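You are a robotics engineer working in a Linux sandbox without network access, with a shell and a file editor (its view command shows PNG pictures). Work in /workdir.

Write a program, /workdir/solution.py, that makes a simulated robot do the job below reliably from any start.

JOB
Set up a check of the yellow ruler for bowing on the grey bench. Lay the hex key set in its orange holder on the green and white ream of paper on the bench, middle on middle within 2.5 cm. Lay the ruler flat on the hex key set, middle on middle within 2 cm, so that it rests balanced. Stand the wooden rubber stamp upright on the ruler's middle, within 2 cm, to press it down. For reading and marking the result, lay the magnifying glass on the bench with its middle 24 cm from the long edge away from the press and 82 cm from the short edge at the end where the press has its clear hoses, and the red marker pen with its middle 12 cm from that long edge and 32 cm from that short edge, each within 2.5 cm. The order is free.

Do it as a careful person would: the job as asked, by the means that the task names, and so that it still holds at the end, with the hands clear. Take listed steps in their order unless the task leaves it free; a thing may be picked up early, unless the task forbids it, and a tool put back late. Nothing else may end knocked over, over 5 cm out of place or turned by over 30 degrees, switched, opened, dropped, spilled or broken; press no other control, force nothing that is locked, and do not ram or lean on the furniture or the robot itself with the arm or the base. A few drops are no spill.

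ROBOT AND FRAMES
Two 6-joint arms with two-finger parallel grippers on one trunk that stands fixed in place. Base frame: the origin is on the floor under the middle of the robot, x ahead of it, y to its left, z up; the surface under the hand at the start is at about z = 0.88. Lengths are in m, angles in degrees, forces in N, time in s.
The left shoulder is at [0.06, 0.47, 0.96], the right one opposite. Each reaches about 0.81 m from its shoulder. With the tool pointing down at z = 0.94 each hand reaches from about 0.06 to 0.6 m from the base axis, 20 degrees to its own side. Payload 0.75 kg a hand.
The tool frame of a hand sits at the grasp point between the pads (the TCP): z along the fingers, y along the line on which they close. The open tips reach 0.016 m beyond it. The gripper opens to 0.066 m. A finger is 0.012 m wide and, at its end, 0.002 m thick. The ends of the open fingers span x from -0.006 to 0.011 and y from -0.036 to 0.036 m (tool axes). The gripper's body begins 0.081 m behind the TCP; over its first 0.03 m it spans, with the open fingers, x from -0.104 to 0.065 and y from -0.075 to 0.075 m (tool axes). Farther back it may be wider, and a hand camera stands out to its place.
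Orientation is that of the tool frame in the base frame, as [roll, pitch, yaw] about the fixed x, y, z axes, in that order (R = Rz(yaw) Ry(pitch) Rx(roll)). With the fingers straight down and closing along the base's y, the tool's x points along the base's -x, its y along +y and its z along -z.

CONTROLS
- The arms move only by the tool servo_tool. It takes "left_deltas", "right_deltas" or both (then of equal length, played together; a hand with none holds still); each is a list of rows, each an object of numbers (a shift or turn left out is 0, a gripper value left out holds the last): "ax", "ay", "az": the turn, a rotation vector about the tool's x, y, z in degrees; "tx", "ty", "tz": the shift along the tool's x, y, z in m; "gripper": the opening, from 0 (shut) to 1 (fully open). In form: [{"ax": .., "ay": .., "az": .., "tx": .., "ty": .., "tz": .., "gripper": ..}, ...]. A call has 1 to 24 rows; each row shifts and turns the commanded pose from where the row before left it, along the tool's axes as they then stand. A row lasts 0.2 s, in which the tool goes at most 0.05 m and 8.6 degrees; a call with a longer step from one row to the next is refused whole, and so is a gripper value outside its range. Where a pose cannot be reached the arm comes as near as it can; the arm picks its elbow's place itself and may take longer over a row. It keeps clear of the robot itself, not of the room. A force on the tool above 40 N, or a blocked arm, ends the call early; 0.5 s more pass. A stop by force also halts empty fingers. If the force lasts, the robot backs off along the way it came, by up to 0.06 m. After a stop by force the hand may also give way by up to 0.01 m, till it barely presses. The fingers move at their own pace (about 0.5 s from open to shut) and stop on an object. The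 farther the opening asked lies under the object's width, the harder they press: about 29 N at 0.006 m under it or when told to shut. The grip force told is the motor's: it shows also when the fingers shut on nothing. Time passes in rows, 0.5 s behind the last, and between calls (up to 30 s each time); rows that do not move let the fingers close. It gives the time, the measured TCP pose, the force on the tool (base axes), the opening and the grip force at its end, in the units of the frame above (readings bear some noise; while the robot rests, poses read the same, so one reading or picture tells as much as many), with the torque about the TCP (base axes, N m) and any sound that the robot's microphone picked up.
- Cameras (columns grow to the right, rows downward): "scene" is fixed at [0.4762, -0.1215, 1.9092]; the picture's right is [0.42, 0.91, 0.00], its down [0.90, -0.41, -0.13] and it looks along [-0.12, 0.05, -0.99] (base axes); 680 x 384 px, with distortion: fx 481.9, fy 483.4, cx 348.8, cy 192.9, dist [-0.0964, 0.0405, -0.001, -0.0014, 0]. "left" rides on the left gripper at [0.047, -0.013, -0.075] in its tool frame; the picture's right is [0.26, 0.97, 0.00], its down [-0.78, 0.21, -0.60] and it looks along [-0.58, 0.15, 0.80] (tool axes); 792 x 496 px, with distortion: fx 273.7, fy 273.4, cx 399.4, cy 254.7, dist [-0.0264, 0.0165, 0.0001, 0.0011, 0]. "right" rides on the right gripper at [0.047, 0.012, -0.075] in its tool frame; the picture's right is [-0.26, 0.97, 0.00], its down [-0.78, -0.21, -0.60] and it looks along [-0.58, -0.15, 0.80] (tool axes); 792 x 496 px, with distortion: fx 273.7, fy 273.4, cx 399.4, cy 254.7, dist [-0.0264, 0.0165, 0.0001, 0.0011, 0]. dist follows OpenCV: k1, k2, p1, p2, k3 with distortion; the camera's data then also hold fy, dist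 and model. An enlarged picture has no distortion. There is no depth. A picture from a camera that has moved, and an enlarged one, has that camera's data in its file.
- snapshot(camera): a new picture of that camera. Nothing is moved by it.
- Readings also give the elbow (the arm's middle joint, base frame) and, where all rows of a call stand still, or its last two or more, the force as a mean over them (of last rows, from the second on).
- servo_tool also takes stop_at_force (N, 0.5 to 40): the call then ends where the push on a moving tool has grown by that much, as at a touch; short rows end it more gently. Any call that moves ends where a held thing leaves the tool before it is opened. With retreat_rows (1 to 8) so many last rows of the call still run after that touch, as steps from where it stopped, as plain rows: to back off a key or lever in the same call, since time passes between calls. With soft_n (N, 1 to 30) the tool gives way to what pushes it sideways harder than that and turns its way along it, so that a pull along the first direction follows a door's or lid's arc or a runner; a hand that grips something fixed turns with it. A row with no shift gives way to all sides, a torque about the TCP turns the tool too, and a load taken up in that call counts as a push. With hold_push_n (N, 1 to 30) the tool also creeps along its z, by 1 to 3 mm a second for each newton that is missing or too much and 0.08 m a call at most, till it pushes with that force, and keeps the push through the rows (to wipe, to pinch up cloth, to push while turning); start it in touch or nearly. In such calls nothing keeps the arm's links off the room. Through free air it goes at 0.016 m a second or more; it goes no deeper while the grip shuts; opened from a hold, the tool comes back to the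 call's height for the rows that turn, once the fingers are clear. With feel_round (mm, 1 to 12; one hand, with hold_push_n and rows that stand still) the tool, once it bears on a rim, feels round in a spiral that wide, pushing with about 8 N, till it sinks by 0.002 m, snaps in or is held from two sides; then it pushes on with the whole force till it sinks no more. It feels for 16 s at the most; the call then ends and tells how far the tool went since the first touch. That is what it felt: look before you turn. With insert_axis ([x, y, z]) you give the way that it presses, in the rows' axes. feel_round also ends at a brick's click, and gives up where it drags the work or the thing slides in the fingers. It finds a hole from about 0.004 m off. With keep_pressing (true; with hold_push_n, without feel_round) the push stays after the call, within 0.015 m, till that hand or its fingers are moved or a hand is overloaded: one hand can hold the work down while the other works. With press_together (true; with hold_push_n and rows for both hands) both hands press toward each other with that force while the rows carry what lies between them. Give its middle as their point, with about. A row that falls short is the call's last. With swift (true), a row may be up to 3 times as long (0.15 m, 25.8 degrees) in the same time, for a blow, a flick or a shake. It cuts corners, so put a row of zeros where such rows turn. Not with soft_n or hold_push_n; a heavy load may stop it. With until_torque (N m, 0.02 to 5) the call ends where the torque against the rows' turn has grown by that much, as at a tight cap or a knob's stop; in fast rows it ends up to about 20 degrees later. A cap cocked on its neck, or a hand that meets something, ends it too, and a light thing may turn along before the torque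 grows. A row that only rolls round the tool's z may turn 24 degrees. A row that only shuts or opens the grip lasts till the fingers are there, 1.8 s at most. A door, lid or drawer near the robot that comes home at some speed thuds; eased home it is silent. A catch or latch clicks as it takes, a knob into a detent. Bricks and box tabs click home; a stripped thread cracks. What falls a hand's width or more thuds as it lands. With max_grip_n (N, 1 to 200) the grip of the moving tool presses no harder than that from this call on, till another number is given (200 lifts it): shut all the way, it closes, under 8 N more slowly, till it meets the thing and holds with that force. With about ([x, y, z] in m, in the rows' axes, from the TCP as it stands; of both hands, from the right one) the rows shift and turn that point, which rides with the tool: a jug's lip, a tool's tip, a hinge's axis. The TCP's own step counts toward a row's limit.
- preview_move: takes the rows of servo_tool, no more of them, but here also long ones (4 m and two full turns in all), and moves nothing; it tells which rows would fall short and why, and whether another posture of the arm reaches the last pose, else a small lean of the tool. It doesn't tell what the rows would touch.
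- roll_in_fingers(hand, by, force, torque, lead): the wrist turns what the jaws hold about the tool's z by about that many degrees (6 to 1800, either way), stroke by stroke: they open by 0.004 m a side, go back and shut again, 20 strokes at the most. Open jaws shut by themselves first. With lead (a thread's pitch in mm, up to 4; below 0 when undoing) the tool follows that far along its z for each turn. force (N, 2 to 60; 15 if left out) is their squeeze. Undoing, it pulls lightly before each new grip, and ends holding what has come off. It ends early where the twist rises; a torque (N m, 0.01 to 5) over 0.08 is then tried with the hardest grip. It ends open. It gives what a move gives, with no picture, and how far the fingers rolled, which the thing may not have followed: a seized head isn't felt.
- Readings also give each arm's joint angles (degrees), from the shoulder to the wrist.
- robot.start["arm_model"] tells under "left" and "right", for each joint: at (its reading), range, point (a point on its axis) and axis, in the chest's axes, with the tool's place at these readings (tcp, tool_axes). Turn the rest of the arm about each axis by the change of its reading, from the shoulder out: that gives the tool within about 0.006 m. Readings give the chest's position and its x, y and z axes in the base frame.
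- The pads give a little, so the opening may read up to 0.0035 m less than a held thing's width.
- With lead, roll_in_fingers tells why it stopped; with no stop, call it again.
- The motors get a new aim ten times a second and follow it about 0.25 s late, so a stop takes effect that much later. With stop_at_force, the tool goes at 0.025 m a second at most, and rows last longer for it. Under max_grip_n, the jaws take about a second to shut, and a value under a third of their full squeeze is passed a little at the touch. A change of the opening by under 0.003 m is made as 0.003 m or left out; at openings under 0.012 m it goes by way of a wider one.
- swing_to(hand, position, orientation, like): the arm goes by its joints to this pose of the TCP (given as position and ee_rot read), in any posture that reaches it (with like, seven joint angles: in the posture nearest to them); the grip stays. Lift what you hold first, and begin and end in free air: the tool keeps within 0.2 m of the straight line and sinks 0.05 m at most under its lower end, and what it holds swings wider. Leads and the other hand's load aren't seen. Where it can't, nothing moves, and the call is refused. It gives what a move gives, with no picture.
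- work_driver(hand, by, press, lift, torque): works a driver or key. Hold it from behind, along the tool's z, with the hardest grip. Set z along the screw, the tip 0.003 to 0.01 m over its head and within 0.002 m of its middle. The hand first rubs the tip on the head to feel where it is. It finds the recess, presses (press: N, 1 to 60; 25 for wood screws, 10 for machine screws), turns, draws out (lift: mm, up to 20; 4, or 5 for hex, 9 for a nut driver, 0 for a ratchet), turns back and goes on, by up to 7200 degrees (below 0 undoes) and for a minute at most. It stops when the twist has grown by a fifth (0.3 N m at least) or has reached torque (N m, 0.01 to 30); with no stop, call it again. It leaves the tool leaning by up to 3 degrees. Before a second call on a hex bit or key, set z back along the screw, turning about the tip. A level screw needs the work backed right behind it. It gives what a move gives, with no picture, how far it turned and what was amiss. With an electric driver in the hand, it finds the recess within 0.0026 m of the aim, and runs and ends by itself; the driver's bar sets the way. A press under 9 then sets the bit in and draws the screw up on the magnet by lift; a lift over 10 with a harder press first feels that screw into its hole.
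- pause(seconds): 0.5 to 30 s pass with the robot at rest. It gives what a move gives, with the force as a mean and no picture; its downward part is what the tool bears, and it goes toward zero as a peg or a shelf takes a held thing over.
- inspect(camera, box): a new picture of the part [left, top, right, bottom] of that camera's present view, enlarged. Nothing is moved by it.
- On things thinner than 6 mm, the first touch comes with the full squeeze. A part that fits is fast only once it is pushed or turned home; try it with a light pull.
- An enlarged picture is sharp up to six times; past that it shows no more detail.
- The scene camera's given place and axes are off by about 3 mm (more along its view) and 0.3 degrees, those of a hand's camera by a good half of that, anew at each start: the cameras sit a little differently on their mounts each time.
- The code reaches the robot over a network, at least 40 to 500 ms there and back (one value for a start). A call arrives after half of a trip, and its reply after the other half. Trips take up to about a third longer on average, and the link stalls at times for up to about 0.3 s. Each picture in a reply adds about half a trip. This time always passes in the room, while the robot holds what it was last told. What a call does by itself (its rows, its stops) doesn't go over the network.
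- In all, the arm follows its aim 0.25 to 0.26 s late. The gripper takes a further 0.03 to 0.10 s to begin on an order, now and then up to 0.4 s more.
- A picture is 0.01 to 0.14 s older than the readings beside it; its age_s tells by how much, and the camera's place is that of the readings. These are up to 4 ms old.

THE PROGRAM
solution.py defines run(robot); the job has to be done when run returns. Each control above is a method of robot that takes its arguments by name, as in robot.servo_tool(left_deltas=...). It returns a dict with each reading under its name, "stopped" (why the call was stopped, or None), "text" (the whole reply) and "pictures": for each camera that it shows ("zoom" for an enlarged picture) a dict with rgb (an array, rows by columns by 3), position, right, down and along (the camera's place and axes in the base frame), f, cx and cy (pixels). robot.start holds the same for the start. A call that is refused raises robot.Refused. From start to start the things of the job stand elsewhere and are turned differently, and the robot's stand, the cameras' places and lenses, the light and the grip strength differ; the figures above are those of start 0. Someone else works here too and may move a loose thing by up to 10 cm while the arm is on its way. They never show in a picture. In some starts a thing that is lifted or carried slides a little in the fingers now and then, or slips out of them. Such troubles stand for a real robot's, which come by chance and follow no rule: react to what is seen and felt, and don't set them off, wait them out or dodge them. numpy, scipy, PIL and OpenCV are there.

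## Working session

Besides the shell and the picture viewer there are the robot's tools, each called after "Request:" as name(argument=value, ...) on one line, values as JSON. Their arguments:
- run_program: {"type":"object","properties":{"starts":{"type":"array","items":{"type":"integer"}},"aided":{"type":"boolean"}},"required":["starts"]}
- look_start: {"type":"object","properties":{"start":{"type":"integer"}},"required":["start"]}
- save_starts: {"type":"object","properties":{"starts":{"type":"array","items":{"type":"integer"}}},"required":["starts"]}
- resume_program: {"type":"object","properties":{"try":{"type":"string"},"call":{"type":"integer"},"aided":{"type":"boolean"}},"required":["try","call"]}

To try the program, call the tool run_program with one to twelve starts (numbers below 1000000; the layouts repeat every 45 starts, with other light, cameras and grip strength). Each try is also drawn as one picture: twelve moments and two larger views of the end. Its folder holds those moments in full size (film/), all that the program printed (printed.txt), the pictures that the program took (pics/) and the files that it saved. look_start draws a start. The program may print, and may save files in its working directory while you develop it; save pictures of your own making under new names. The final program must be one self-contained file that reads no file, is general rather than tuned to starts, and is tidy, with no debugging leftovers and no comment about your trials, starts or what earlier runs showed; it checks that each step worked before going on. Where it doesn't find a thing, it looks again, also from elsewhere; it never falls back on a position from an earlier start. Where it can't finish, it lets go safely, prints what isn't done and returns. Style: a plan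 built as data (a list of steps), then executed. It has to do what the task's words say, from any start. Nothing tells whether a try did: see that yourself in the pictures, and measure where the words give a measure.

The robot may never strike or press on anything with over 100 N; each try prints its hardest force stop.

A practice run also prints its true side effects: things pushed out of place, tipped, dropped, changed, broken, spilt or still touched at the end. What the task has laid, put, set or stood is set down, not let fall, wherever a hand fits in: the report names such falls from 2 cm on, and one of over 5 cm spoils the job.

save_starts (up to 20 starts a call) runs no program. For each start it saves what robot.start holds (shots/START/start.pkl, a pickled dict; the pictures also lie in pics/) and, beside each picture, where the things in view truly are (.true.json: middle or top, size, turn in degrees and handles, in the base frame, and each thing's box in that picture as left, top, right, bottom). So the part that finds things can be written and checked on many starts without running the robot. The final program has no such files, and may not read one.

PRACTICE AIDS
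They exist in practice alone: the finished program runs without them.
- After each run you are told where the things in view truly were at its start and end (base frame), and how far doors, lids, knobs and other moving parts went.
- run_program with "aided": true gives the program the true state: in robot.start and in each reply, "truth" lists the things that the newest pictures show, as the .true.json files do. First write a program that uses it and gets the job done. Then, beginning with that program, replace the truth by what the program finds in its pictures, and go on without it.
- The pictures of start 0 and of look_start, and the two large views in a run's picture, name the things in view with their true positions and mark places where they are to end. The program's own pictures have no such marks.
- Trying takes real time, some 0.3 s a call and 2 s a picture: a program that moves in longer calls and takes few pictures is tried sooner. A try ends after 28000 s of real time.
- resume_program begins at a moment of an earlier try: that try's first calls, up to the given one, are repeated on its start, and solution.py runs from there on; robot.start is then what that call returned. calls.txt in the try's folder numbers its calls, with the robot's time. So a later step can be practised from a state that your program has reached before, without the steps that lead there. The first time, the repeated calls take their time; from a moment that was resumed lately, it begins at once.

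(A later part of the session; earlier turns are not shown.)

```bash
cd /workdir && cat src/a_geometry.py src/b_things.py src/c_vision.py
```

```text
"""Sets up a check of the ruler for bowing: hex key set on the ream, ruler on the hex key set,
stamp on the ruler, and the magnifying glass and the marker at their places on the bench.

The scene camera finds the things and the bench's edges.  Each hand camera is then matched to
that scene, which tells how far the arm truly is from its readings.  All places are in the base
frame as the scene camera sees it; lengths are in metres, angles in radians.
"""
from collections import namedtuple

import cv2
import numpy as np
from scipy.spatial import ConvexHull
from scipy.spatial.transform import Rotation

# ------------------------------------------------------------------------------------ geometry

DEG = np.pi / 180
UP = np.array([0.0, 0.0, 1.0])
BENCH_Z = 0.88


class Trouble(Exception):
    """A step did not work out."""


def turn_about(axis, angle):
    """Rotation matrices about the x (0), y (1) or z (2) axis, for one angle or many."""
    angle = np.asarray(angle, float)
    i, j = (axis + 1) % 3, (axis + 2) % 3
    matrix = np.zeros(angle.shape + (3, 3))
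    matrix[..., axis, axis] = 1
    matrix[..., i, i] = matrix[..., j, j] = np.cos(angle)
    matrix[..., j, i] = np.sin(angle)
    matrix[..., i, j] = -np.sin(angle)
    return matrix


def pose_of(position, rotation=np.eye(3)):
    """Poses are 4 x 4 matrices; leading axes broadcast."""
    position, rotation = np.asarray(position, float), np.asarray(rotation, float)
    pose = np.zeros(np.broadcast_shapes(position.shape[:-1], rotation.shape[:-2]) + (4, 4))
    pose[..., :3, :3], pose[..., :3, 3], pose[..., 3, 3] = rotation, position, 1
    return pose


def inverse(pose):
    back = np.swapaxes(pose[..., :3, :3], -1, -2)
    return pose_of(-(back @ pose[..., :3, 3:])[..., 0], back)


def apply(pose, points):
    return points @ np.swapaxes(pose[..., :3, :3], -1, -2) + pose[..., None, :3, 3]


def shifted(pose, shift):
    return pose_of(pose[..., :3, 3] + shift, pose[..., :3, :3])


def twisted(pose, twist):
    """The pose shifted by twist[:3] and turned about its own origin by twist[3:], in base axes."""
    turn = Rotation.from_rotvec(twist[..., 3:].reshape(-1, 3)).as_matrix().reshape(twist.shape[:-1] + (3, 3))
    return pose_of(pose[..., :3, 3] + twist[..., :3], turn @ pose[..., :3, :3])


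def twist_between(start, end):
    return np.r_[end[:3, 3] - start[:3, 3], Rotation.from_matrix(end[:3, :3] @ start[:3, :3].T).as_rotvec()]


def heading(pose):
    return np.arctan2(pose[..., 1, 0], pose[..., 0, 0])


def wrapped(angle, period=2 * np.pi):
    return (angle + period / 2) % period - period / 2


def apart(a, b):
    """Horizontal distance between two poses."""
    return np.linalg.norm(a[..., :2, 3] - b[..., :2, 3], axis=-1)


def cross_matrix(v):
    return np.cross(np.eye(3), v)


def grid(*axes):
    return np.stack(np.meshgrid(*axes, indexing="ij"), -1).reshape(-1, len(axes))


# -------------------------------------------------------------------------------------- things

class Solid:
    """A convex part: its faces for distances and hiding, its edges for outlines."""

    def __init__(self, corners, tint=None):
        hull = ConvexHull(corners)
        self.tint, self.corners = tint, corners[hull.vertices]
        self.faces = np.unique(hull.equations.round(6), axis=0)
        edges = []
        for face, neighbours in enumerate(hull.neighbors):
            for k, other in enumerate(neighbours):
                normals = hull.equations[[face, other], :3]
                if other > face and normals[0] @ normals[1] < 0.9999:
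                    edges.append([*corners[np.delete(hull.simplices[face], k)], *normals])
        self.edges = np.array(edges)

    def distance(self, points):
        return (points @ self.faces[:, :3].T + self.faces[:, 3]).max(-1)

    def crossed(self, eye, points, reach):
        """Whether the rays from the eye through the points enter the part within reach (1: the point)."""
        start = self.faces[:, :3] @ eye + self.faces[:, 3]
        slope = (points - eye) @ self.faces[:, :3].T
        at = -start / np.where(np.abs(slope) < 1e-12, 1e-12, slope)
        enter = np.where(slope < 0, at, 0).max(1)
        leave = np.where(slope >= 0, at, np.inf).min(1)
        return (enter < leave) & (enter < reach) & (leave > 0)

    def outline(self, eye):
        """Start, end and outward direction of the edges that bound the part as seen from the eye."""
        facing = np.einsum("ijk,ik->ij", self.edges[:, 2:], eye - self.edges[:, 0]) > 0
        edges = self.edges[facing[:, 0] != facing[:, 1]]
        return edges[:, 0], edges[:, 1], edges[:, 2] + edges[:, 3]


class Patch:
    """A level patch of colour, given by its border, anticlockwise from above."""

    def __init__(self, border, height, tint):
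        self.tint, self.corners = tint, np.c_[border, np.full(len(border), height)]

    def outline(self, eye):
        count = len(self.corners) - 1 if eye[2] > self.corners[0, 2] else 0
        start, end = self.corners[:count], self.corners[1:count + 1]
        return start, end, np.cross(end - start, UP)


def block(x, y, z, tint=None):
    return Solid(grid(x, y, z), tint)


def turned(axis, profile, tint, centre=(0, 0, 0), sides=16, squash=1.0):
    """A body of revolution about the x or z axis, from (place along the axis, radius) pairs."""
    angle = np.arange(sides) * 2 * np.pi / sides
    rings = [np.c_[np.full(sides, at), radius * np.cos(angle), squash * radius * np.sin(angle)]
             for at, radius in profile]
    return Solid(np.roll(np.vstack(rings), axis, 1) + centre, tint)


class Shape:
    """A kind of thing, with its long side along x and its middle at the origin."""

    def __init__(self, size, solids, patches=()):
        self.size, self.solids = np.array(size), solids
        self.seen = [part for part in (*solids, *patches) if part.tint]
        self.corners = np.vstack([part.corners for part in (*solids, *patches)])
        self.bounds = self.corners.min(0), self.corners.max(0)
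        points = np.vstack([self.corners] + [
            np.linspace(start, end, int(np.linalg.norm(end - start) / 0.008) + 2)
            for solid in solids for start, end in solid.edges[:, :2]])
        points = points[np.argsort(-np.linalg.norm(points / (np.ptp(points, axis=0) + 1e-6), axis=1))]
        self.skin = points[np.unique(points // 0.012, axis=0, return_index=True)[1]]

    def lying_at(self, x, y, yaw, support=BENCH_Z):
        x, y = np.broadcast_arrays(x, y)
        return pose_of(np.stack([x, y, np.full(x.shape, support + self.size[2] / 2)], -1), turn_about(2, yaw))


REAM, HEX, RULER = "ream of paper", "hex key set", "ruler"
STAMP, GLASS, MARKER = "rubber stamp", "magnifying glass", "marker pen"
SHAPES = {
    REAM: Shape((0.300, 0.212, 0.0525), [block((-0.15, 0.15), (-0.106, 0.106), (-0.02625, 0.02625))], [
        Patch([(0.003, 0.0135), (0.1485, 0.0135), (0.1485, 0.105), (-0.1485, 0.105), (-0.1485, 0.0135),
               (-0.0755, 0.0135), (-0.0755, 0.076), (0.003, 0.076), (0.003, 0.0135)], 0.02625, "green"),
        Patch([(-0.148, 0.01), (-0.148, -0.1045), (0.148, -0.1045), (0.148, 0.01)], 0.02625, "white")]),
    HEX: Shape((0.105, 0.036, 0.028), [
        block((-0.052, 0.052), (0.0125, 0.018), (-0.0135, 0.0135), "orange"),
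        block((-0.052, 0.052), (-0.018, -0.0125), (-0.0135, 0.0135), "orange"),
        block((-0.051, 0.051), (-0.0165, 0.0165), (-0.013, 0.013))]),
    RULER: Shape((0.312, 0.034, 0.003), [block((-0.156, 0.156), (-0.017, 0.017), (-0.0015, 0.0015), "yellow")]),
    STAMP: Shape((0.062, 0.032, 0.078), [
        block((-0.0305, 0.0305), (-0.015, 0.015), (-0.036, -0.021), "wood"),
        block((-0.027, 0.027), (-0.0154, 0.0154), (-0.039, -0.03)),
        turned(2, [(-0.021, 0.008), (-0.003, 0.0065)], "wood"),
        turned(2, [(-0.003, 0.0065), (0.012, 0.0125), (0.019, 0.0147), (0.025, 0.015), (0.031, 0.0125),
                   (0.035, 0.0075), (0.039, 0.001)], "wood")]),
    GLASS: Shape((0.190, 0.083, 0.018), [
        turned(2, [(-0.005, 0.0415), (0.005, 0.0415)], "dark", (-0.0535, 0, 0), 24),
        turned(0, [(-0.013, 0.0085), (0.015, 0.0085)], "dark", squash=0.72),
        turned(0, [(0.015, 0.0085), (0.06, 0.0125), (0.084, 0.012), (0.092, 0.008), (0.095, 0.002)], "dark",
               squash=0.72)]),
    MARKER: Shape((0.135, 0.020, 0.018), [
        turned(0, [(-0.0675, 0.007), (-0.063, 0.0092), (-0.021, 0.0092)], "red"),
        turned(0, [(-0.018, 0.009), (0.0595, 0.009)], "white"),
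        turned(0, [(0.0595, 0.0087), (0.0675, 0.0087)], "red")]),
}


class Thing:
    def __init__(self, shape, pose):
        self.shape, self.pose = shape, pose

    def distance(self, points):
        """How far the points lie outside it; only roughly where that is far."""
        local = (points - self.pose[:3, 3]) @ self.pose[:3, :3]
        distance = np.maximum(self.shape.bounds[0] - local, local - self.shape.bounds[1]).max(-1)
        near = distance < 0.04
        distance[near] = np.maximum(distance[near], np.min([solid.distance(local[near])
                                                            for solid in self.shape.solids], 0))
        return distance

    def hides(self, eye, points, reach=1.0, but=None):
        back = inverse(self.pose)
        eye, points = apply(back, eye[None])[0], apply(back, points)
        hidden = np.zeros(len(points), bool)
        for solid in self.shape.solids:
            if solid is not but:
                hidden |= solid.crossed(eye, points, reach)
        return hidden

    def top(self):
        return apply(self.pose, self.shape.corners)[:, 2].max()

    def bottom(self):
        return apply(self.pose, self.shape.corners)[:, 2].min()


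FULL_OPENING = 0.066
TIP = 0.016
# Sections of a finger: how far behind the tip, inner face, outer face, least x, greatest x.
FINGER_BULK = [(0.000, 0.000, 0.002, -0.004, 0.008), (0.055, 0.006, 0.025, -0.020, 0.026),
               (0.070, 0.008, 0.028, -0.024, 0.032), (0.097, 0.008, 0.028, -0.020, 0.022)]
FINGER_AS_SEEN = [(0.000, -0.0004, 0.0022, -0.001, 0.0086), (0.025, 0.0022, 0.0136, -0.0101, 0.0134),
                  (0.070, 0.0068, 0.0342, -0.0266, 0.0221)]


def fingers(sections, opening, margin=0.0, tint=None):
    """That part of both fingers in the tool frame, grown by the margin."""
    corners = np.vstack([
        grid((low - margin, high + margin), (inner - margin, outer + margin), [TIP - back + margin * (back == 0)])
        for back, inner, outer, low, high in sections]) + (0, opening / 2, 0)
    return [Solid(corners, tint), Solid(corners * (1, -1, 1), tint)]

# -------------------------------------------------------------------------------------- vision

def ramp(value, low, high):
    return np.clip((value - low) / (high - low), 0, 1)


# How well a colour fits a tint, from log(red / green), log(green / blue) and log(brightness),
# all taken against the bench's grey.
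TINTS = {
    "yellow": lambda a, b, l: ramp(b, 0.2, 0.5) * ramp(a, -0.2, -0.08) * ramp(a / np.maximum(b, 0.1), 0.55, 0.35),
    "orange": lambda a, b, l: ramp(a, 0.12, 0.36) * ramp(b, 0.05, 0.2) * ramp(a / np.maximum(b, 0.1), 0.45, 0.7),
    "wood": lambda a, b, l: (ramp(a + b, 0.18, 0.48) * ramp(b, 0.06, 0.16) * ramp(a / np.maximum(b, 0.1), 0.25, 0.45)
                             * ramp(a / np.maximum(b, 0.1), 1.5, 1.05)),
    "red": lambda a, b, l: ramp(a, 0.2, 0.6) * ramp(b / np.maximum(a, 0.1), 0.55, 0.3),
    "green": lambda a, b, l: ramp(b - a, 0.14, 0.34) * ramp(a, -0.02, -0.1),
    "blue": lambda a, b, l: ramp(-a - b, 0.1, 0.24) * ramp(l, -0.3, -0.1),
    "white": lambda a, b, l: ramp(l, 0.1, 0.3) * ramp(np.abs(a) + np.abs(b), 0.28, 0.16),
    "dark": lambda a, b, l: ramp(l, -0.45, -0.85) * ramp(np.abs(a) + np.abs(b), 0.45, 0.25),
}
# Mixes of red, green and blue, one of which falls sharply at a tint's border.
CONTRASTS = {"yellow": [(0.5, 0.5, -1)], "orange": [(1, -0.4, -0.6)], "wood": [(1, 0, -1), (0, -0.5, 0)],
             "red": [(1, -0.5, -0.5)], "green": [(-0.7, 0.6, -0.5)], "blue": [(-0.6, 0.1, 1)],
             "white": [(0.3, 0.4, 0.3)], "dark": [(-0.3, -0.4, -0.3)]}


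class View:
    """A picture with its camera.  blockers are things that may hide others in it."""

    def __init__(self, picture, blockers=()):
        self.image = picture["rgb"].astype(np.float32)
        self.focal = np.array([picture["f"], picture.get("fy", picture["f"])])
        self.centre = np.array([picture["cx"], picture["cy"]])
        self.lens = np.asarray(picture.get("dist", np.zeros(5)), float)
        axes = np.c_[picture["right"], picture["down"], picture["along"]]
        self.pose = pose_of(picture["position"], Rotation.from_matrix(axes).as_matrix())
        self.size = np.array(self.image.shape[1::-1])
        self.blockers, self.grey = list(blockers), np.full(3, 160.0)

    @property
    def eye(self):
        return self.pose[:3, 3]

    def project(self, points):
        """Pixels of the points, and whether they lie in the picture."""
        local = (points - self.eye) @ self.pose[:3, :3]
        x, y = (local[..., k] / np.maximum(local[..., 2], 1e-4) for k in (0, 1))
        k1, k2, p1, p2 = self.lens[:4]
        r2 = x * x + y * y
        gain = 1 + k1 * r2 + k2 * r2 * r2
        pixels = self.centre + self.focal * np.stack([x * gain + 2 * p1 * x * y + p2 * (r2 + 2 * x * x),
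                                                      y * gain + 2 * p2 * x * y + p1 * (r2 + 2 * y * y)], -1)
        inside = (local[..., 2] > 0.01) & (r2 < 3) & ((pixels > 1) & (pixels < self.size - 2)).all(-1)
        return pixels, inside

    def colours(self, pixels):
        """Colours at a 2-d array of pixels."""
        pixels = np.clip(pixels, -9, 9999).astype(np.float32)
        return cv2.remap(self.image, pixels[..., 0], pixels[..., 1], cv2.INTER_LINEAR, borderMode=cv2.BORDER_REPLICATE)

    def shows(self, points, things=()):
        """Pixels of the points, and whether nothing known keeps them from being seen."""
        pixels, seen = self.project(points)
        for thing in (*self.blockers, *things):
            seen[seen] = ~thing.hides(self.eye, points[seen], 0.999)
        return pixels, seen

    def balance(self, bench_points, things=()):
        """Takes the bench's grey from the colourless ones among those points."""
        pixels, seen = self.shows(bench_points, things)
        if seen.sum() >= 20:
            colours = self.colours(pixels[seen][None])[0]
            colours = colours[(np.ptp(np.log(colours + 6), axis=1) < 0.25) & (colours.mean(1) > 60)]
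            if len(colours) >= 10:
                level = np.log(colours.mean(1))
                self.grey = np.median(colours[np.abs(level - np.sort(level)[int(0.4 * len(level))]) < 0.12], 0)
        return self

    def tones(self, colours):
        logs = np.log((colours + 6) / (self.grey + 6))
        return logs[..., 0] - logs[..., 1], logs[..., 1] - logs[..., 2], logs.mean(-1)

    def tones_at(self, points):
        """Tones at a 2-d array of points, and whether those lie in the picture."""
        pixels, inside = self.project(points)
        return np.array(self.tones(self.colours(pixels))), inside

    def fit_of(self, tint, colours):
        return TINTS[tint](*self.tones(colours))


def outline_points(view, thing, part, others, spacing):
    """Visible points on the part's outline, their pixels, and the outward direction in the picture."""
    rotation = thing.pose[:3, :3]
    start, end, outward = part.outline((view.eye - thing.pose[:3, 3]) @ rotation)
    counts = np.maximum(1, np.linalg.norm(end - start, axis=1) // spacing).astype(int)
    edge = np.repeat(np.arange(len(counts)), counts)
    share = (np.arange(len(edge)) - (np.cumsum(counts) - counts)[edge] + 0.5) / counts[edge]
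    points = apply(thing.pose, start[edge] + share[:, None] * (end - start)[edge])
    along, outward = (end - start)[edge] @ rotation.T, outward[edge] @ rotation.T
    normal = np.cross(along, points - view.eye)
    normal *= (np.sign((normal * outward).sum(1)) / np.linalg.norm(normal, axis=1))[:, None]
    pixels, seen = view.shows(points + 0.0008 * normal, others)
    if isinstance(part, Solid):
        seen[seen] = ~thing.hides(view.eye, (points + 0.0008 * normal)[seen], np.inf, but=part)
    points, along = points[seen], along[seen] / np.linalg.norm(along[seen], axis=1)[:, None]
    pixels = view.project(points)[0]
    tangent = view.project(points + 1e-4 * along)[0] - pixels
    across = tangent[:, ::-1] * (1, -1) / np.maximum(np.linalg.norm(tangent, axis=1), 1e-9)[:, None]
    across *= np.sign(((view.project(points + 1e-4 * normal[seen])[0] - pixels) * across).sum(1))[:, None]
    return points, pixels, across


def border_offsets(view, tint, pixels, across, reach):
    """How many pixels farther out the tint's border truly lies (nan where there is none)."""
    steps = np.arange(-reach - 4, reach + 5)
    colours = view.colours(pixels[:, None] + steps[:, None] * across[:, None])
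    fit = view.fit_of(tint, colours)
    inner = np.maximum(fit[:, 1:-7], np.maximum(fit[:, 2:-6], fit[:, 3:-5]))
    outer = np.minimum(fit[:, 5:-3], np.minimum(fit[:, 6:-2], fit[:, 7:-1]))
    value = colours / view.grey @ np.array(CONTRASTS[tint], np.float32).T
    fall = (value[:, :-2] - value[:, 2:]).max(-1)
    before, slope, after = fall[:, 2:-4], fall[:, 3:-3], fall[:, 4:-2]
    border = (inner > 0.5) & (inner - outer > 0.45) & (slope >= before) & (slope >= after) & (slope > 0.02)
    score = border * np.sqrt(np.abs(slope)) / (1 + (1.5 * steps[4:-4] / reach) ** 2)
    rows, best = np.arange(len(pixels)), score.argmax(1)
    before, slope, after = before[rows, best], slope[rows, best], after[rows, best]
    offsets = best - reach + 0.5 * (after - before) / np.maximum(2 * slope - before - after, 1e-6)
    found = pixels + offsets[:, None] * across
    return np.where(border[rows, best] & ((found > 2) & (found < view.size - 3)).all(1), offsets, np.nan)


def match_outline(view, thing, others, reach):
    """Points on the thing's outline, their offsets in pixels, and the offsets' gradients in space."""
    spacing = np.clip(np.linalg.norm(thing.shape.size) / 60, 0.002, 0.005)
    found = [(np.zeros((0, 3)), np.zeros(0), np.zeros((0, 3)))]
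    for part in thing.shape.seen:
        points, pixels, across = outline_points(view, thing, part, others, spacing)
        if len(points):
            gradient = np.stack([((view.project(points + 1e-4 * axis)[0] - pixels) * across).sum(1) / 1e-4
                                 for axis in np.eye(3)], 1)
            found.append((points, border_offsets(view, part.tint, pixels, across, reach), gradient))
    return [np.concatenate(column) for column in zip(*found)]


def fit_twist(matches, pivot, spread, moved, reach):
    """The twist about the pivot that best explains the matches, given its prior covariance (spread)
    and the twist already made.  Returns it with its information matrix."""
    points, offsets, gradient = (column[np.isfinite(matches[1])] for column in matches)
    rows = np.c_[gradient, np.cross(points - pivot, gradient)]
    noise = np.hypot(0.7, 0.0005 * np.linalg.norm(gradient, axis=1))
    twist = np.zeros(6)
    for width in np.geomspace(max(reach / 2, 1.5), max(reach / 8, 1.0), 5):
        weight = 0.1 / noise ** 2 / (1 + ((offsets - rows @ twist) / np.maximum(width, 1.5 * noise)) ** 2) ** 2
        information = rows.T @ (weight[:, None] * rows)
        pull = rows.T @ (weight * (offsets + rows @ moved))
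        twist = spread @ np.linalg.solve(np.eye(6) + information @ spread, pull) - moved
    return twist, information


def agreement(view, thing, others):
    """The share of the thing's outline that shows where it should, with extra weight on its ends or sides,
    whichever are worse.  None if too little of it is in view."""
    points, offsets, gradient = match_outline(view, thing, others, 8)
    if len(points) < 15:
        return None
    scale = np.linalg.norm(gradient, axis=1)
    agree = np.abs(np.nan_to_num(offsets, nan=99)) < 3 * np.hypot(0.7, 0.0005 * scale)
    facing = (gradient @ thing.pose[:3, :2] / scale[:, None]).T ** 2
    return (agree.mean() + min([agree.mean()] + [row @ agree / row.sum() for row in facing if row.sum() > 3])) / 2


def narrowing(reach):
    return [max(4, int(reach * 0.6 ** k)) for k in range(int(np.log(max(reach, 5) / 4) / 0.5) + 3)]


def fit_thing(view, thing, others, spread, reach):
    """Moves the thing onto its outline in the view, searching so many pixels far.  Returns the agreement."""
    moved = np.zeros(6)
    for width in narrowing(reach):
        twist, _ = fit_twist(match_outline(view, thing, others, width), thing.pose[:3, 3], spread, moved, width)
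        thing.pose, moved = twisted(thing.pose, twist), moved + twist
    return agreement(view, thing, others) or 0.0


def fit_camera(view, things, spread, reach):
    """Moves the view's camera, and the blockers that ride with it, till the things lie on their outlines.
    Returns the information matrix of its pose and the share of the outlines that were found."""
    moved = np.zeros(6)
    for width in narrowing(reach):
        found = [match_outline(view, thing, [other for other in things if other is not thing], width)
                 for thing in things]
        points, offsets, gradient = [np.concatenate(column) for column in zip(*found)]
        twist, information = fit_twist((points, offsets, -gradient), view.eye, spread, moved, width)
        change = twisted(view.pose, twist) @ inverse(view.pose)
        view.pose, moved = change @ view.pose, moved + twist
        view.blockers = [Thing(blocker.shape, change @ blocker.pose) for blocker in view.blockers]
    return information, np.isfinite(offsets).sum() / max(len(offsets), 40)
```

```bash
cd /workdir && cat src/d_scene.py src/e_arm.py
```

```text
# --------------------------------------------------------------------------------------- scene

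CELL = 0.0025
MAP_X, MAP_Y = np.arange(0.05, 1.0, CELL), np.arange(-0.95, 0.9, CELL)
MAP = grid(MAP_X, MAP_Y, [BENCH_Z]).reshape(len(MAP_X), len(MAP_Y), 3)
CLUTTER_HEIGHT = 0.032
RESTS_ON = {RULER: (REAM, HEX), STAMP: (REAM, RULER)}


def resting_spread(shift, turn):
    """Covariance of a thing that may have slid and turned on its support."""
    return np.diag([shift, shift, 0, 0, 0, turn]) ** 2


def find_edge(view, outward, places, span, lighter):
    """The first line, going outward over the places, at which the bench's grey gives way to another grey
    (with lighter: to a lighter one) along most of the span.  Returns its outward normal's angle and its distance."""
    along = np.arange(*span, 0.004)

    def steps(angle, across, half):
        points = grid(across, along, [BENCH_Z]) @ turn_about(2, angle).T
        tones, inside = view.tones_at(points.reshape(len(across), len(along), 3))
        tones = np.array([cv2.blur(tone * gain, (5, 1)) for tone, gain in zip(tones, (2, 2, 1))])
        inner, outer = tones[:, :-2 * half], tones[:, 2 * half:]
        grey = (np.abs(inner[:2]).max(0) < 0.14) & (np.abs(inner[2]) < 0.4) & (np.abs(outer[:2]).max(0) < 0.4)
        if lighter:
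            grey &= (outer[2] > inner[2]) & (np.abs(outer[:2]).max(0) < 0.2)
        return across[half:-half], np.linalg.norm(outer - inner, axis=0) * grey, inside[:-2 * half] & inside[2 * half:]

    lines = []
    for angle in outward + DEG * np.arange(-6, 6.1, 0.5):
        across, change, shown = steps(angle, np.arange(*places, CELL), 2)
        lines += [(np.percentile(row[seen], 40), np.minimum(row[seen], 0.15).sum(), angle, place)
                  for row, seen, place in zip(change, shown, across) if seen.sum() > 25]
    lines = np.array([line[1:] for line in lines if line[0] > 0.045])
    if not len(lines):
        raise Trouble("an edge of the bench is not to be seen")
    halfway = lines[:, 2] + (outward - lines[:, 1]) * np.mean(span)
    lines = lines[halfway < halfway.min() + 0.025]
    _, angle, distance = lines[lines[:, 0].argmax()]
    across, change, shown = steps(angle, distance + np.arange(-0.009, 0.009, 0.0005), 4)
    usable = shown.all(0) & (change.max(0) > 0.03) & (change.max(0) < 0.6)
    found, along = across[change.argmax(0)][usable], along[usable]
    line = np.array([0, distance])
    for width in (0.004, 0.002, 0.001, 0.001) if usable.sum() > 15 else ():
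        line = np.polyfit(along, found, 1, w=1 / (1 + ((found - np.polyval(line, along)) / width) ** 2))
    return angle - np.arctan(line[0]), line[1]


def templates(shape, rest, yaw):
    """Per tint, a map of the thing from above: plus just inside its outline, minus just outside."""
    half = int(np.linalg.norm(shape.size) / 2 / CELL) + 6
    masks = {}
    for part in shape.seen:
        cells = (part.corners @ (turn_about(2, yaw) @ rest).T)[:, 1::-1] / CELL + half
        cells = (cells * 16).round().astype(np.int32)
        mask = masks.setdefault(part.tint, np.zeros((2 * half + 1, 2 * half + 1), np.uint8))
        cv2.fillPoly(mask, [cv2.convexHull(cells)], 1, shift=4)
    maps = {}
    for tint, mask in masks.items():
        inner = mask - cv2.erode(mask, np.ones((5, 5)))
        outer = cv2.dilate(mask, np.ones((9, 9))) - cv2.dilate(mask, np.ones((3, 3)))
        maps[tint] = (inner / inner.sum() - outer / outer.sum()).astype(np.float32) / len(masks)
    return maps


class Scene:
    """What is known of the bench and of what lies on it."""

    def __init__(self, robot):
        self.robot = robot
        self.things, self.cards, self.clutter = {}, [], []
        self.view = self.edges = self.camera = None
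        self.bench_points = grid(np.arange(0.35, 0.85, 0.02), np.arange(-0.7, 0.36, 0.02), [BENCH_Z])

    def look(self, blockers=()):
        self.take_view(View(self.robot.snapshot(camera="scene")["pictures"]["scene"], blockers), "scene")

    def take_view(self, view, camera):
        self.view, self.camera = view.balance(self.bench_points, self.others()), camera

    def zoom(self, points):
        """An enlarged view round those points, with the colours taken over from the whole view."""
        if self.camera != "scene":
            return self.view
        pixels = self.view.project(points)[0]
        margin = 0.05 * self.view.focal[0] / (self.view.eye[2] - BENCH_Z)
        low = np.clip(pixels.min(0) - margin, 0, self.view.size - 40)
        high = np.clip(pixels.max(0) + margin, low + 40, self.view.size)
        reply = self.robot.inspect(camera="scene", box=[int(v) for v in (*low, *high)])
        view = View(reply["pictures"]["zoom"], self.view.blockers)
        (near, shown), (far, also) = view.project(MAP[::2, ::2]), self.view.project(MAP[::2, ::2])
        ratios = (view.colours(near) + 1)[shown & also] / (self.view.colours(far) + 1)[shown & also]
        view.grey = self.view.grey * (np.median(ratios, 0) if len(ratios) else 1)
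        return view

    def measure_bench(self):
        """The robot stands at the long edge away from the press, whose hoses are at the left end."""
        near = find_edge(self.view, np.pi, (-0.45, -0.1), (-0.4, 0.9), False)
        left = find_edge(self.view, near[0] - np.pi / 2, (0.25, 0.9), (near[1] - 0.6, near[1] - 0.02), True)
        if abs(near[0] - left[0] - np.pi / 2) > 2.5 * DEG:
            raise Trouble("the bench's edges as seen are not square")
        self.edges = np.array([(np.cos(angle), np.sin(angle), distance) for angle, distance in (near, left)])
        inside = (self.from_edges(MAP[::8, ::8]) > 0.03) & (self.from_edges(MAP[::8, ::8]) < (0.65, 1.5))
        self.bench_points = MAP[::8, ::8][inside.all(-1)]

    def from_edges(self, points):
        """Distances from the long and from the short edge."""
        return self.edges[:, 2] - points[..., :2] @ self.edges[:, :2].T

    def bench_place(self, from_long, from_short):
        return np.linalg.solve(self.edges[:, :2], self.edges[:, 2] - (from_long, from_short))

    def others(self, name=None):
        return [thing for key, thing in self.things.items() if key != name] + self.clutter

    def support_under(self, name, place):
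        """Heights that the thing could rest at there, the likeliest first."""
        heights = [thing.top() for key, thing in self.things.items() if key in RESTS_ON.get(name, (REAM,))
                   and key != name and thing.distance(np.array([[*place[:2], thing.pose[2, 3]]]))[0] < 0.012]
        return sorted(heights, reverse=True) or [BENCH_Z]

    def guesses(self, name):
        """Rough poses at which the thing's colours show in the whole view, the best first."""
        shape = SHAPES[name]
        tones, inside = self.view.tones_at(MAP)
        on_bench = inside & (self.from_edges(MAP) > (-0.12 if name == RULER else -0.05, -0.05)).all(-1)
        fits = {part.tint: (TINTS[part.tint](*tones) * on_bench).astype(np.float32) for part in shape.seen}
        best, best_yaw = np.full(MAP.shape[:2], -1.0), np.zeros(MAP.shape[:2])
        step = 4 if name == RULER else 10
        for yaw in DEG * np.arange(0, 360 if name in (REAM, GLASS, MARKER) else 180, step):
            score = sum(cv2.filter2D(fits[tint], -1, kernel, borderType=cv2.BORDER_CONSTANT)
                        for tint, kernel in templates(shape, np.eye(3), yaw).items())
            best_yaw[score > best], best = yaw, np.maximum(best, score)
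        best[(self.from_edges(MAP) < -0.01).any(-1) | (self.from_edges(MAP)[..., 0] > 0.6)] = -1
        for _ in range(3):
            cell = np.unravel_index(best.argmax(), best.shape)
            if best[cell] < 0.12:
                return
            ray = (MAP[cell] - self.view.eye) / (BENCH_Z - self.view.eye[2])
            heights = {height for level in (0, 0.06, 0.1) for height in
                       self.support_under(name, MAP[cell] + ray * level)[:1]}
            for support in sorted(heights, reverse=True):
                seen_at = support + (shape.size[2] if name == REAM else shape.size[2] / 2)
                x, y, _ = MAP[cell] + ray * (seen_at - BENCH_Z)
                yield shape.lying_at(x, y, best_yaw[cell], support)
            best[np.linalg.norm(MAP - MAP[cell], axis=-1) < 0.05] = -1

    def refine(self, name, pose):
        """Fits the thing in an enlarged view.  Returns the share of its outline that agrees, and the thing."""
        shape, others = SHAPES[name], self.others(name)
        view = self.zoom(apply(pose, shape.corners))
        reach = int(0.012 * view.focal[0] / (view.eye[2] - BENCH_Z))
        best = (0.0, None)
        for turn in (0, 45, 90, 135) if name == STAMP else (0,):
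            thing = Thing(shape, twisted(pose, np.r_[0, 0, 0, 0, 0, turn * DEG]))
            share = fit_thing(view, thing, others, resting_spread(0.02, 0.3), reach)
            rests = np.isclose(self.support_under(name, thing.pose[:3, 3]), thing.bottom(), atol=0.005).any()
            if rests and apart(thing.pose, pose) < 0.03:
                best = max(best, (share, thing), key=lambda pair: pair[0])
        return best

    def confirm(self, name):
        """Looks for the thing where it was last, and forgets it if it isn't there."""
        if agreement(self.view, self.things[name], self.others(name)) is not None:
            share, self.things[name] = self.refine(name, self.things[name].pose)
            if share < 0.55:
                del self.things[name]

    def search(self, name):
        """Looks for the thing all over the view."""
        best = 0.58
        for pose in self.guesses(name):
            share, thing = self.refine(name, pose)
            if share > best and all(other.distance(apply(thing.pose, thing.shape.skin)).min() > -0.005
                                    for key, other in self.things.items() if key != name):
                best, self.things[name] = share, thing
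                if best > 0.85:
                    break

    def out_of_place(self):
        """The things that the view should show, but doesn't."""
        shares = {name: agreement(self.view, thing, self.others(name)) for name, thing in self.things.items()}
        return [name for name, share in shares.items() if share is not None and share < 0.35]

    def lying_on(self, name):
        """The things that rest on that one."""
        base = self.things[name]
        return [key for key, thing in self.things.items() if key != name and abs(thing.bottom() - base.top()) < 0.0035
                and base.distance(np.array([[*thing.pose[:2, 3], base.pose[2, 3]]]))[0] < 0.012]

    def survey_rest(self):
        """Cards serve as landmarks for the hand cameras; dark things that aren't of the job are in the way."""
        tones, inside = self.view.tones_at(MAP)
        free = inside & ((self.from_edges(MAP) > 0.01) & (self.from_edges(MAP) < (0.66, 1.5))).all(-1)
        hidden = np.zeros(free.shape, np.uint8)
        for thing in self.things.values():
            hidden[::2, ::2] |= thing.hides(self.view.eye, MAP[::2, ::2].reshape(-1, 3)).reshape(hidden[::2, ::2].shape)
        free &= cv2.dilate(hidden, np.ones((7, 7))) == 0
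        self.cards, self.clutter = [], []
        for tint in ("blue", "yellow", "dark"):
            mask = ((TINTS[tint](*tones) > 0.5) & free).astype(np.uint8)
            for border in cv2.findContours(mask, cv2.RETR_EXTERNAL, cv2.CHAIN_APPROX_SIMPLE)[0]:
                hull = cv2.approxPolyDP(cv2.convexHull(border), 1.5, True)[:, 0]
                corners = MAP[hull[:, 1], hull[:, 0], :2]
                area = cv2.contourArea(hull) * CELL ** 2
                if tint == "dark" and area > 0.002:
                    prism = np.vstack([np.c_[corners, np.full(len(corners), z)] for z in (0, CLUTTER_HEIGHT)])
                    self.clutter.append(Thing(Shape((0, 0, 0), [Solid(prism)]), pose_of(BENCH_Z * UP)))
                elif tint != "dark" and area > 0.005:
                    self.add_card(tint, corners)

    def add_card(self, tint, corners):
        (x, y), size, yaw = cv2.minAreaRect(corners.astype(np.float32))
        half, pose = np.array(size) / 2, pose_of((x, y, BENCH_Z), turn_about(2, yaw * DEG))
        signs = np.array([(-1, -1), (1, -1), (1, 1), (-1, 1), (-1, -1)])
        view = self.zoom(apply(pose, np.c_[signs * half, np.zeros(5)]))
        for first, second in zip(signs, signs[1:]):
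            side = Thing(Shape((*size, 0), [], [Patch(np.array([first, second]) * half, 0.0005, tint)]), pose)
            if fit_thing(view, side, self.others(), resting_spread(0.005, 0.03), 12) > 0.8:
                self.cards.append(side)


# ---------------------------------------------------------------------------------------- arms

UPPER_ARM, FOREARM, HAND, CRANK = 0.30594, 0.3, 0.1997, np.arctan2(0.06, 0.3)
JOINT_RANGE = DEG * np.array([(-170, -100, 25, -160, 14, -168), (170, 66, 165, 160, 121, 168)])
FRICTION_LAG = DEG * np.array([0.11, 0.85, 0.32, 0.11, 0.15, 0.15])
SAG_PER_TORQUE = DEG * np.array([0, 0.2, 0.05, 1.1, 1.0, 0])
# Expected sizes of what sets the true tool apart from its readings: joint offsets, flex under the arm's weight,
# a twist of the hand, a shift of the shoulder, and a rest that holds only near the posture where it was seen.
ERROR_SIZES = np.r_[[2.2 * DEG] * 6, DEG * np.array([0.1, 0.5, 1.0, 1.0]), [0.003] * 3, [0.4 * DEG] * 3,
                    [0.007] * 3, [0.0025] * 3, [0.4 * DEG] * 3]


def tool_turn(yaw, lean):
    """Fingers down, then leaning forward by lean, then turned about the vertical by yaw."""
    return turn_about(2, yaw) @ turn_about(1, np.pi - lean)


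def in_range(joints):
    return ((joints > JOINT_RANGE[0]) & (joints < JOINT_RANGE[1])).all(-1)


class Kinematics:
    """One arm's geometry, and what has been learnt of its errors.  Joints are always as they are read."""

    def __init__(self, side):
        self.shoulder = np.array([0.06, 0.47 * side, 0.96])
        self.errors, self.spread = np.zeros(len(ERROR_SIZES)), np.diag(ERROR_SIZES ** 2)
        self.seen_at, self.calibrated = np.zeros(6), False

    def chain(self, joints):
        """The tool's pose as it is read, each joint's axis, and a point on each axis."""
        turn, lift, bend, roll, pitch, spin = np.moveaxis(joints, -1, 0)
        base = turn_about(2, turn)
        elbow = self.shoulder + UPPER_ARM * (base @ turn_about(1, lift + CRANK))[..., 2]
        forearm = base @ turn_about(1, lift + bend) @ turn_about(2, roll)
        wrist = elbow + FOREARM * forearm[..., 2]
        tool = forearm @ turn_about(1, pitch) @ turn_about(2, spin)
        shoulder = np.broadcast_to(self.shoulder, elbow.shape)
        axes = np.stack([base[..., 2], base[..., 1], base[..., 1], forearm[..., 2], forearm[..., 1], tool[..., 2]], -2)
        return (pose_of(wrist + HAND * tool[..., 2], tool), axes,
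                np.stack([shoulder, shoulder, elbow, wrist, wrist, wrist], -2))

    def solve(self, pose):
        """The joints at which the tool is read at this pose; the elbow comes out straight where it is too far."""
        x, y, z = np.moveaxis(pose[..., :3, 3] - HAND * pose[..., :3, 2] - self.shoulder, -1, 0)
        turn = np.arctan2(y, x)
        cosine = (x * x + y * y + z * z - UPPER_ARM ** 2 - FOREARM ** 2) / (2 * UPPER_ARM * FOREARM)
        bend = np.arccos(np.clip(cosine, -1, 1))
        lift = np.arctan2(np.hypot(x, y), z) - np.arctan2(FOREARM * np.sin(bend), UPPER_ARM + FOREARM * np.cos(bend))
        rest = turn_about(1, -lift - bend) @ turn_about(2, -turn) @ pose[..., :3, :3]
        return np.stack([turn, lift - CRANK, bend + CRANK, np.arctan2(rest[..., 1, 2], rest[..., 0, 2]),
                         np.arccos(np.clip(rest[..., 2, 2], -1, 1)), np.arctan2(rest[..., 2, 1], -rest[..., 2, 0])], -1)

    def weight_torques(self, joints):
        pose, axes, points = self.chain(joints)
        loads = [(7.8, points[..., 1:3, :].mean(-2), 2), (7.8, points[..., 2:4, :].mean(-2), 3),
                 (8.8, points[..., 3, :] + 0.08 * pose[..., :3, 2], 6)]
        return sum((axes * np.cross(centre[..., None, :] - points, -weight * UP)).sum(-1) * (np.arange(6) < carriers)
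                   for weight, centre, carriers in loads)

    def nearness(self, joints):
        return np.exp(-np.linalg.norm(joints - self.seen_at, axis=-1) / 0.6)

    def error_effects(self, joints):
        """The tool's twist for a unit of each error."""
        pose, axes, points = self.chain(joints)
        effects = np.zeros(joints.shape[:-1] + (6, len(ERROR_SIZES)))
        effects[..., :3, :6] = np.swapaxes(np.cross(axes, pose[..., None, :3, 3] - points), -1, -2)
        effects[..., 3:, :6] = np.swapaxes(axes, -1, -2)
        effects[..., 6:10] = effects[..., 1:5] * self.weight_torques(joints)[..., None, 1:5]
        effects[..., :3, 10:13] = effects[..., 3:, 13:16] = pose[..., :3, :3]
        effects[..., :3, 16:19] = np.eye(3)
        effects[..., 19:] = np.eye(6) * self.nearness(joints)[..., None, None]
        return effects

    def true_pose(self, joints):
        return twisted(self.chain(joints)[0], self.error_effects(joints) @ self.errors)

    def joints_for(self, pose, rounds=3):
        """The joints at which the tool truly is at this pose."""
        joints = self.solve(pose)
        for _ in range(rounds):
            joints = self.solve(twisted(pose, -self.error_effects(joints) @ self.errors))
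        return joints

    def expect(self, joints, eye):
        """Readies the estimate for a look from here.  Returns how the errors move a camera at that place."""
        keep = np.r_[np.ones(19), np.full(6, self.nearness(joints))]
        self.errors, self.seen_at = keep * self.errors, joints
        self.spread = np.outer(keep, keep) * self.spread + np.diag((1.02 - keep ** 2) * (keep < 1) * ERROR_SIZES ** 2)
        lever = np.eye(6)
        lever[:3, 3:] = -cross_matrix(eye - self.chain(joints)[0][:3, 3])
        return lever @ self.error_effects(joints)

    def learn(self, effects, twist, information):
        """Takes in that the camera was fitted by this twist, with this information matrix."""
        shared = self.spread @ effects.T
        prior = effects @ shared
        self.errors = self.errors + shared @ np.linalg.solve(prior, twist)
        self.spread = self.spread - shared @ information @ np.linalg.solve(np.eye(6) + prior @ information, shared.T)
        self.calibrated = True


class Arm(Kinematics):
    """Moves one arm so that its tool truly gets where it is sent."""

    def __init__(self, robot, hand):
        side = 1 if hand == "left" else -1
        super().__init__(side)
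        self.robot, self.hand = robot, hand
        self.rest_pose = pose_of((0.10, 0.28 * side, 1.12), tool_turn(-70 * DEG * side, 0))
        self.lookouts = [pose_of((x, y * side, z), tool_turn(yaw * DEG * side, lean * DEG)) for x, y, z, yaw, lean in (
            (0.33, 0.15, 1.10, -25, -10), (0.28, 0.40, 1.14, 0, -15), (0.24, 0.10, 1.12, -60, -15))]
        self.joints = self.width = self.command = self.mount = None
        self.way, self.trim = np.zeros(6), np.zeros(6)
        self.read(robot.start)

    @property
    def pose(self):
        return self.true_pose(self.joints)

    def read(self, reply):
        turn = Rotation.from_euler("xyz", reply[self.hand + "_ee_rot"], degrees=True).as_matrix()
        self.joints = self.solve(pose_of(reply[self.hand + "_position"], turn))
        self.width = reply[self.hand + "_width"]

    def run_rows(self, rows):
        for first in range(0, len(rows), 24):
            reply = self.robot.servo_tool(**{self.hand + "_deltas": rows[first:first + 24]})
            self.read(reply)
            if reply["stopped"]:
                self.command, self.way, self.trim = self.chain(self.aims(self.joints, 0))[0], np.zeros(6), np.zeros(6)
                raise Trouble(f"the {self.hand} arm stopped: {reply['stopped']}")

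    def aims(self, joints, way):
        """What the joints must be told to get there, against their friction and the arm's weight."""
        return joints + FRICTION_LAG * way - SAG_PER_TORQUE * self.weight_torques(joints) + self.trim

    def follow(self, path, speed=0.03):
        """Goes along a path of joints, by at most speed metres a row."""
        rows, last = [], self.joints
        for joints in path:
            self.way = np.where(np.abs(joints - last) > 0.03 * DEG, np.sign(joints - last), self.way)
            start, twist = self.command, twist_between(self.command, self.chain(self.aims(joints, self.way))[0])
            count = int(max(np.linalg.norm(twist[:3]) / speed, np.linalg.norm(twist[3:]) / (7 * DEG))) + 1
            for part in range(count):
                step = twist.reshape(2, 3) / count @ self.command[:3, :3]
                rows.append(dict(zip(("tx", "ty", "tz", "ax", "ay", "az"), map(float, (*step[0], *step[1] / DEG)))))
                self.command = twisted(start, twist * (part + 1) / count)
            last = joints
        self.run_rows(rows + [{"tx": 0.0}])

    def line_to(self, pose, speed=0.012):
        start = self.pose
        twist = twist_between(start, pose)
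        count = int(np.linalg.norm(twist[:3]) / speed) + 1
        self.follow(self.joints_for(twisted(start, np.linspace(0, twist, count + 1)[1:])))

    def settle_at(self, pose, within=0.0012):
        """Goes there, and corrects what the soft joints leave over."""
        joints = self.joints_for(pose)
        self.line_to(pose)
        for _ in range(4):
            twist = twist_between(self.pose, pose)
            if np.linalg.norm(twist[:3]) < within and np.linalg.norm(twist[3:]) < 0.6 * DEG:
                break
            self.trim = self.trim + np.clip(0.8 * (joints - self.joints), -DEG, DEG)
            self.follow([joints])

    def lower_till_touch(self, pose, deepest):
        """Sinks in small steps from this pose till the readings stop following, then takes the push off."""
        step, heights = 0.002, [self.pose[2, 3]]
        for count in range(1, int(deepest / step) + 1):
            self.follow([self.joints_for(shifted(pose, -count * step * UP))])
            heights.append(self.pose[2, 3])
            behind = heights[-1] - heights[0] + count * step
            if count > 1 and behind > 1.5 * step and heights[-3] - heights[-1] < 0.8 * step:
                return True
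        return False

    def ease_off(self):
        """Tells the joints to be where they are."""
        self.follow([self.joints])

    def grip(self, opening):
        self.run_rows([{"gripper": float(np.clip(opening / FULL_OPENING, 0, 1))}, {"tx": 0.0}])

    def swing_to(self, pose):
        angles = Rotation.from_matrix(pose[:3, :3]).as_euler("xyz", degrees=True)
        self.read(self.robot.swing_to(hand=self.hand, position=pose[:3, 3].tolist(), orientation=angles.tolist()))
        self.command, self.way, self.trim = pose, np.zeros(6), np.zeros(6)

    def picture(self):
        """The hand camera's view, placed where it is thought to be, with the fingers as blockers."""
        view = View(self.robot.snapshot(camera=self.hand)["pictures"][self.hand])
        if self.mount is None:
            view.pose = inverse(self.chain(self.joints)[0]) @ view.pose
            self.mount = self.measure_mount(view)
        view.pose = self.pose @ self.mount
        view.blockers = [Thing(Shape((0, 0, 0), fingers(FINGER_BULK, self.width, 0.003)), self.pose)]
        return view

    def measure_mount(self, view):
        """The camera's true pose on the hand, from how it sees the fingertips; the view is in the tool frame."""
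        view.grey = np.full(3, np.percentile(view.image.mean(-1), 65))
        tips = Thing(Shape((0.1, 0, 0), fingers(FINGER_AS_SEEN[:2], self.width, tint="dark")
                           + fingers(FINGER_AS_SEEN[1:], self.width)), np.eye(4))
        share = fit_thing(view, tips, [], np.diag([0.0017] * 3 + [0] * 3) ** 2, 16)
        return inverse(tips.pose) @ view.pose if share > 0.6 else view.pose

    def bulk(self):
        """The hand and the forearm, roughly, for what they hide from the scene camera."""
        elbow, wrist = self.chain(self.joints)[2][2:4]
        box = grid((-0.05, 0.05), (-0.05, 0.05), (-0.05, 0.05))
        hand = apply(self.pose, np.vstack([1.15 * HAND_POINTS, finger_points(FULL_OPENING)]))
        return Thing(Shape((0, 0, 0), [Solid(hand), Solid(np.vstack([box + elbow, box + wrist])),
                                       Solid(np.vstack([box + elbow, box + self.shoulder]))]), np.eye(4))
```

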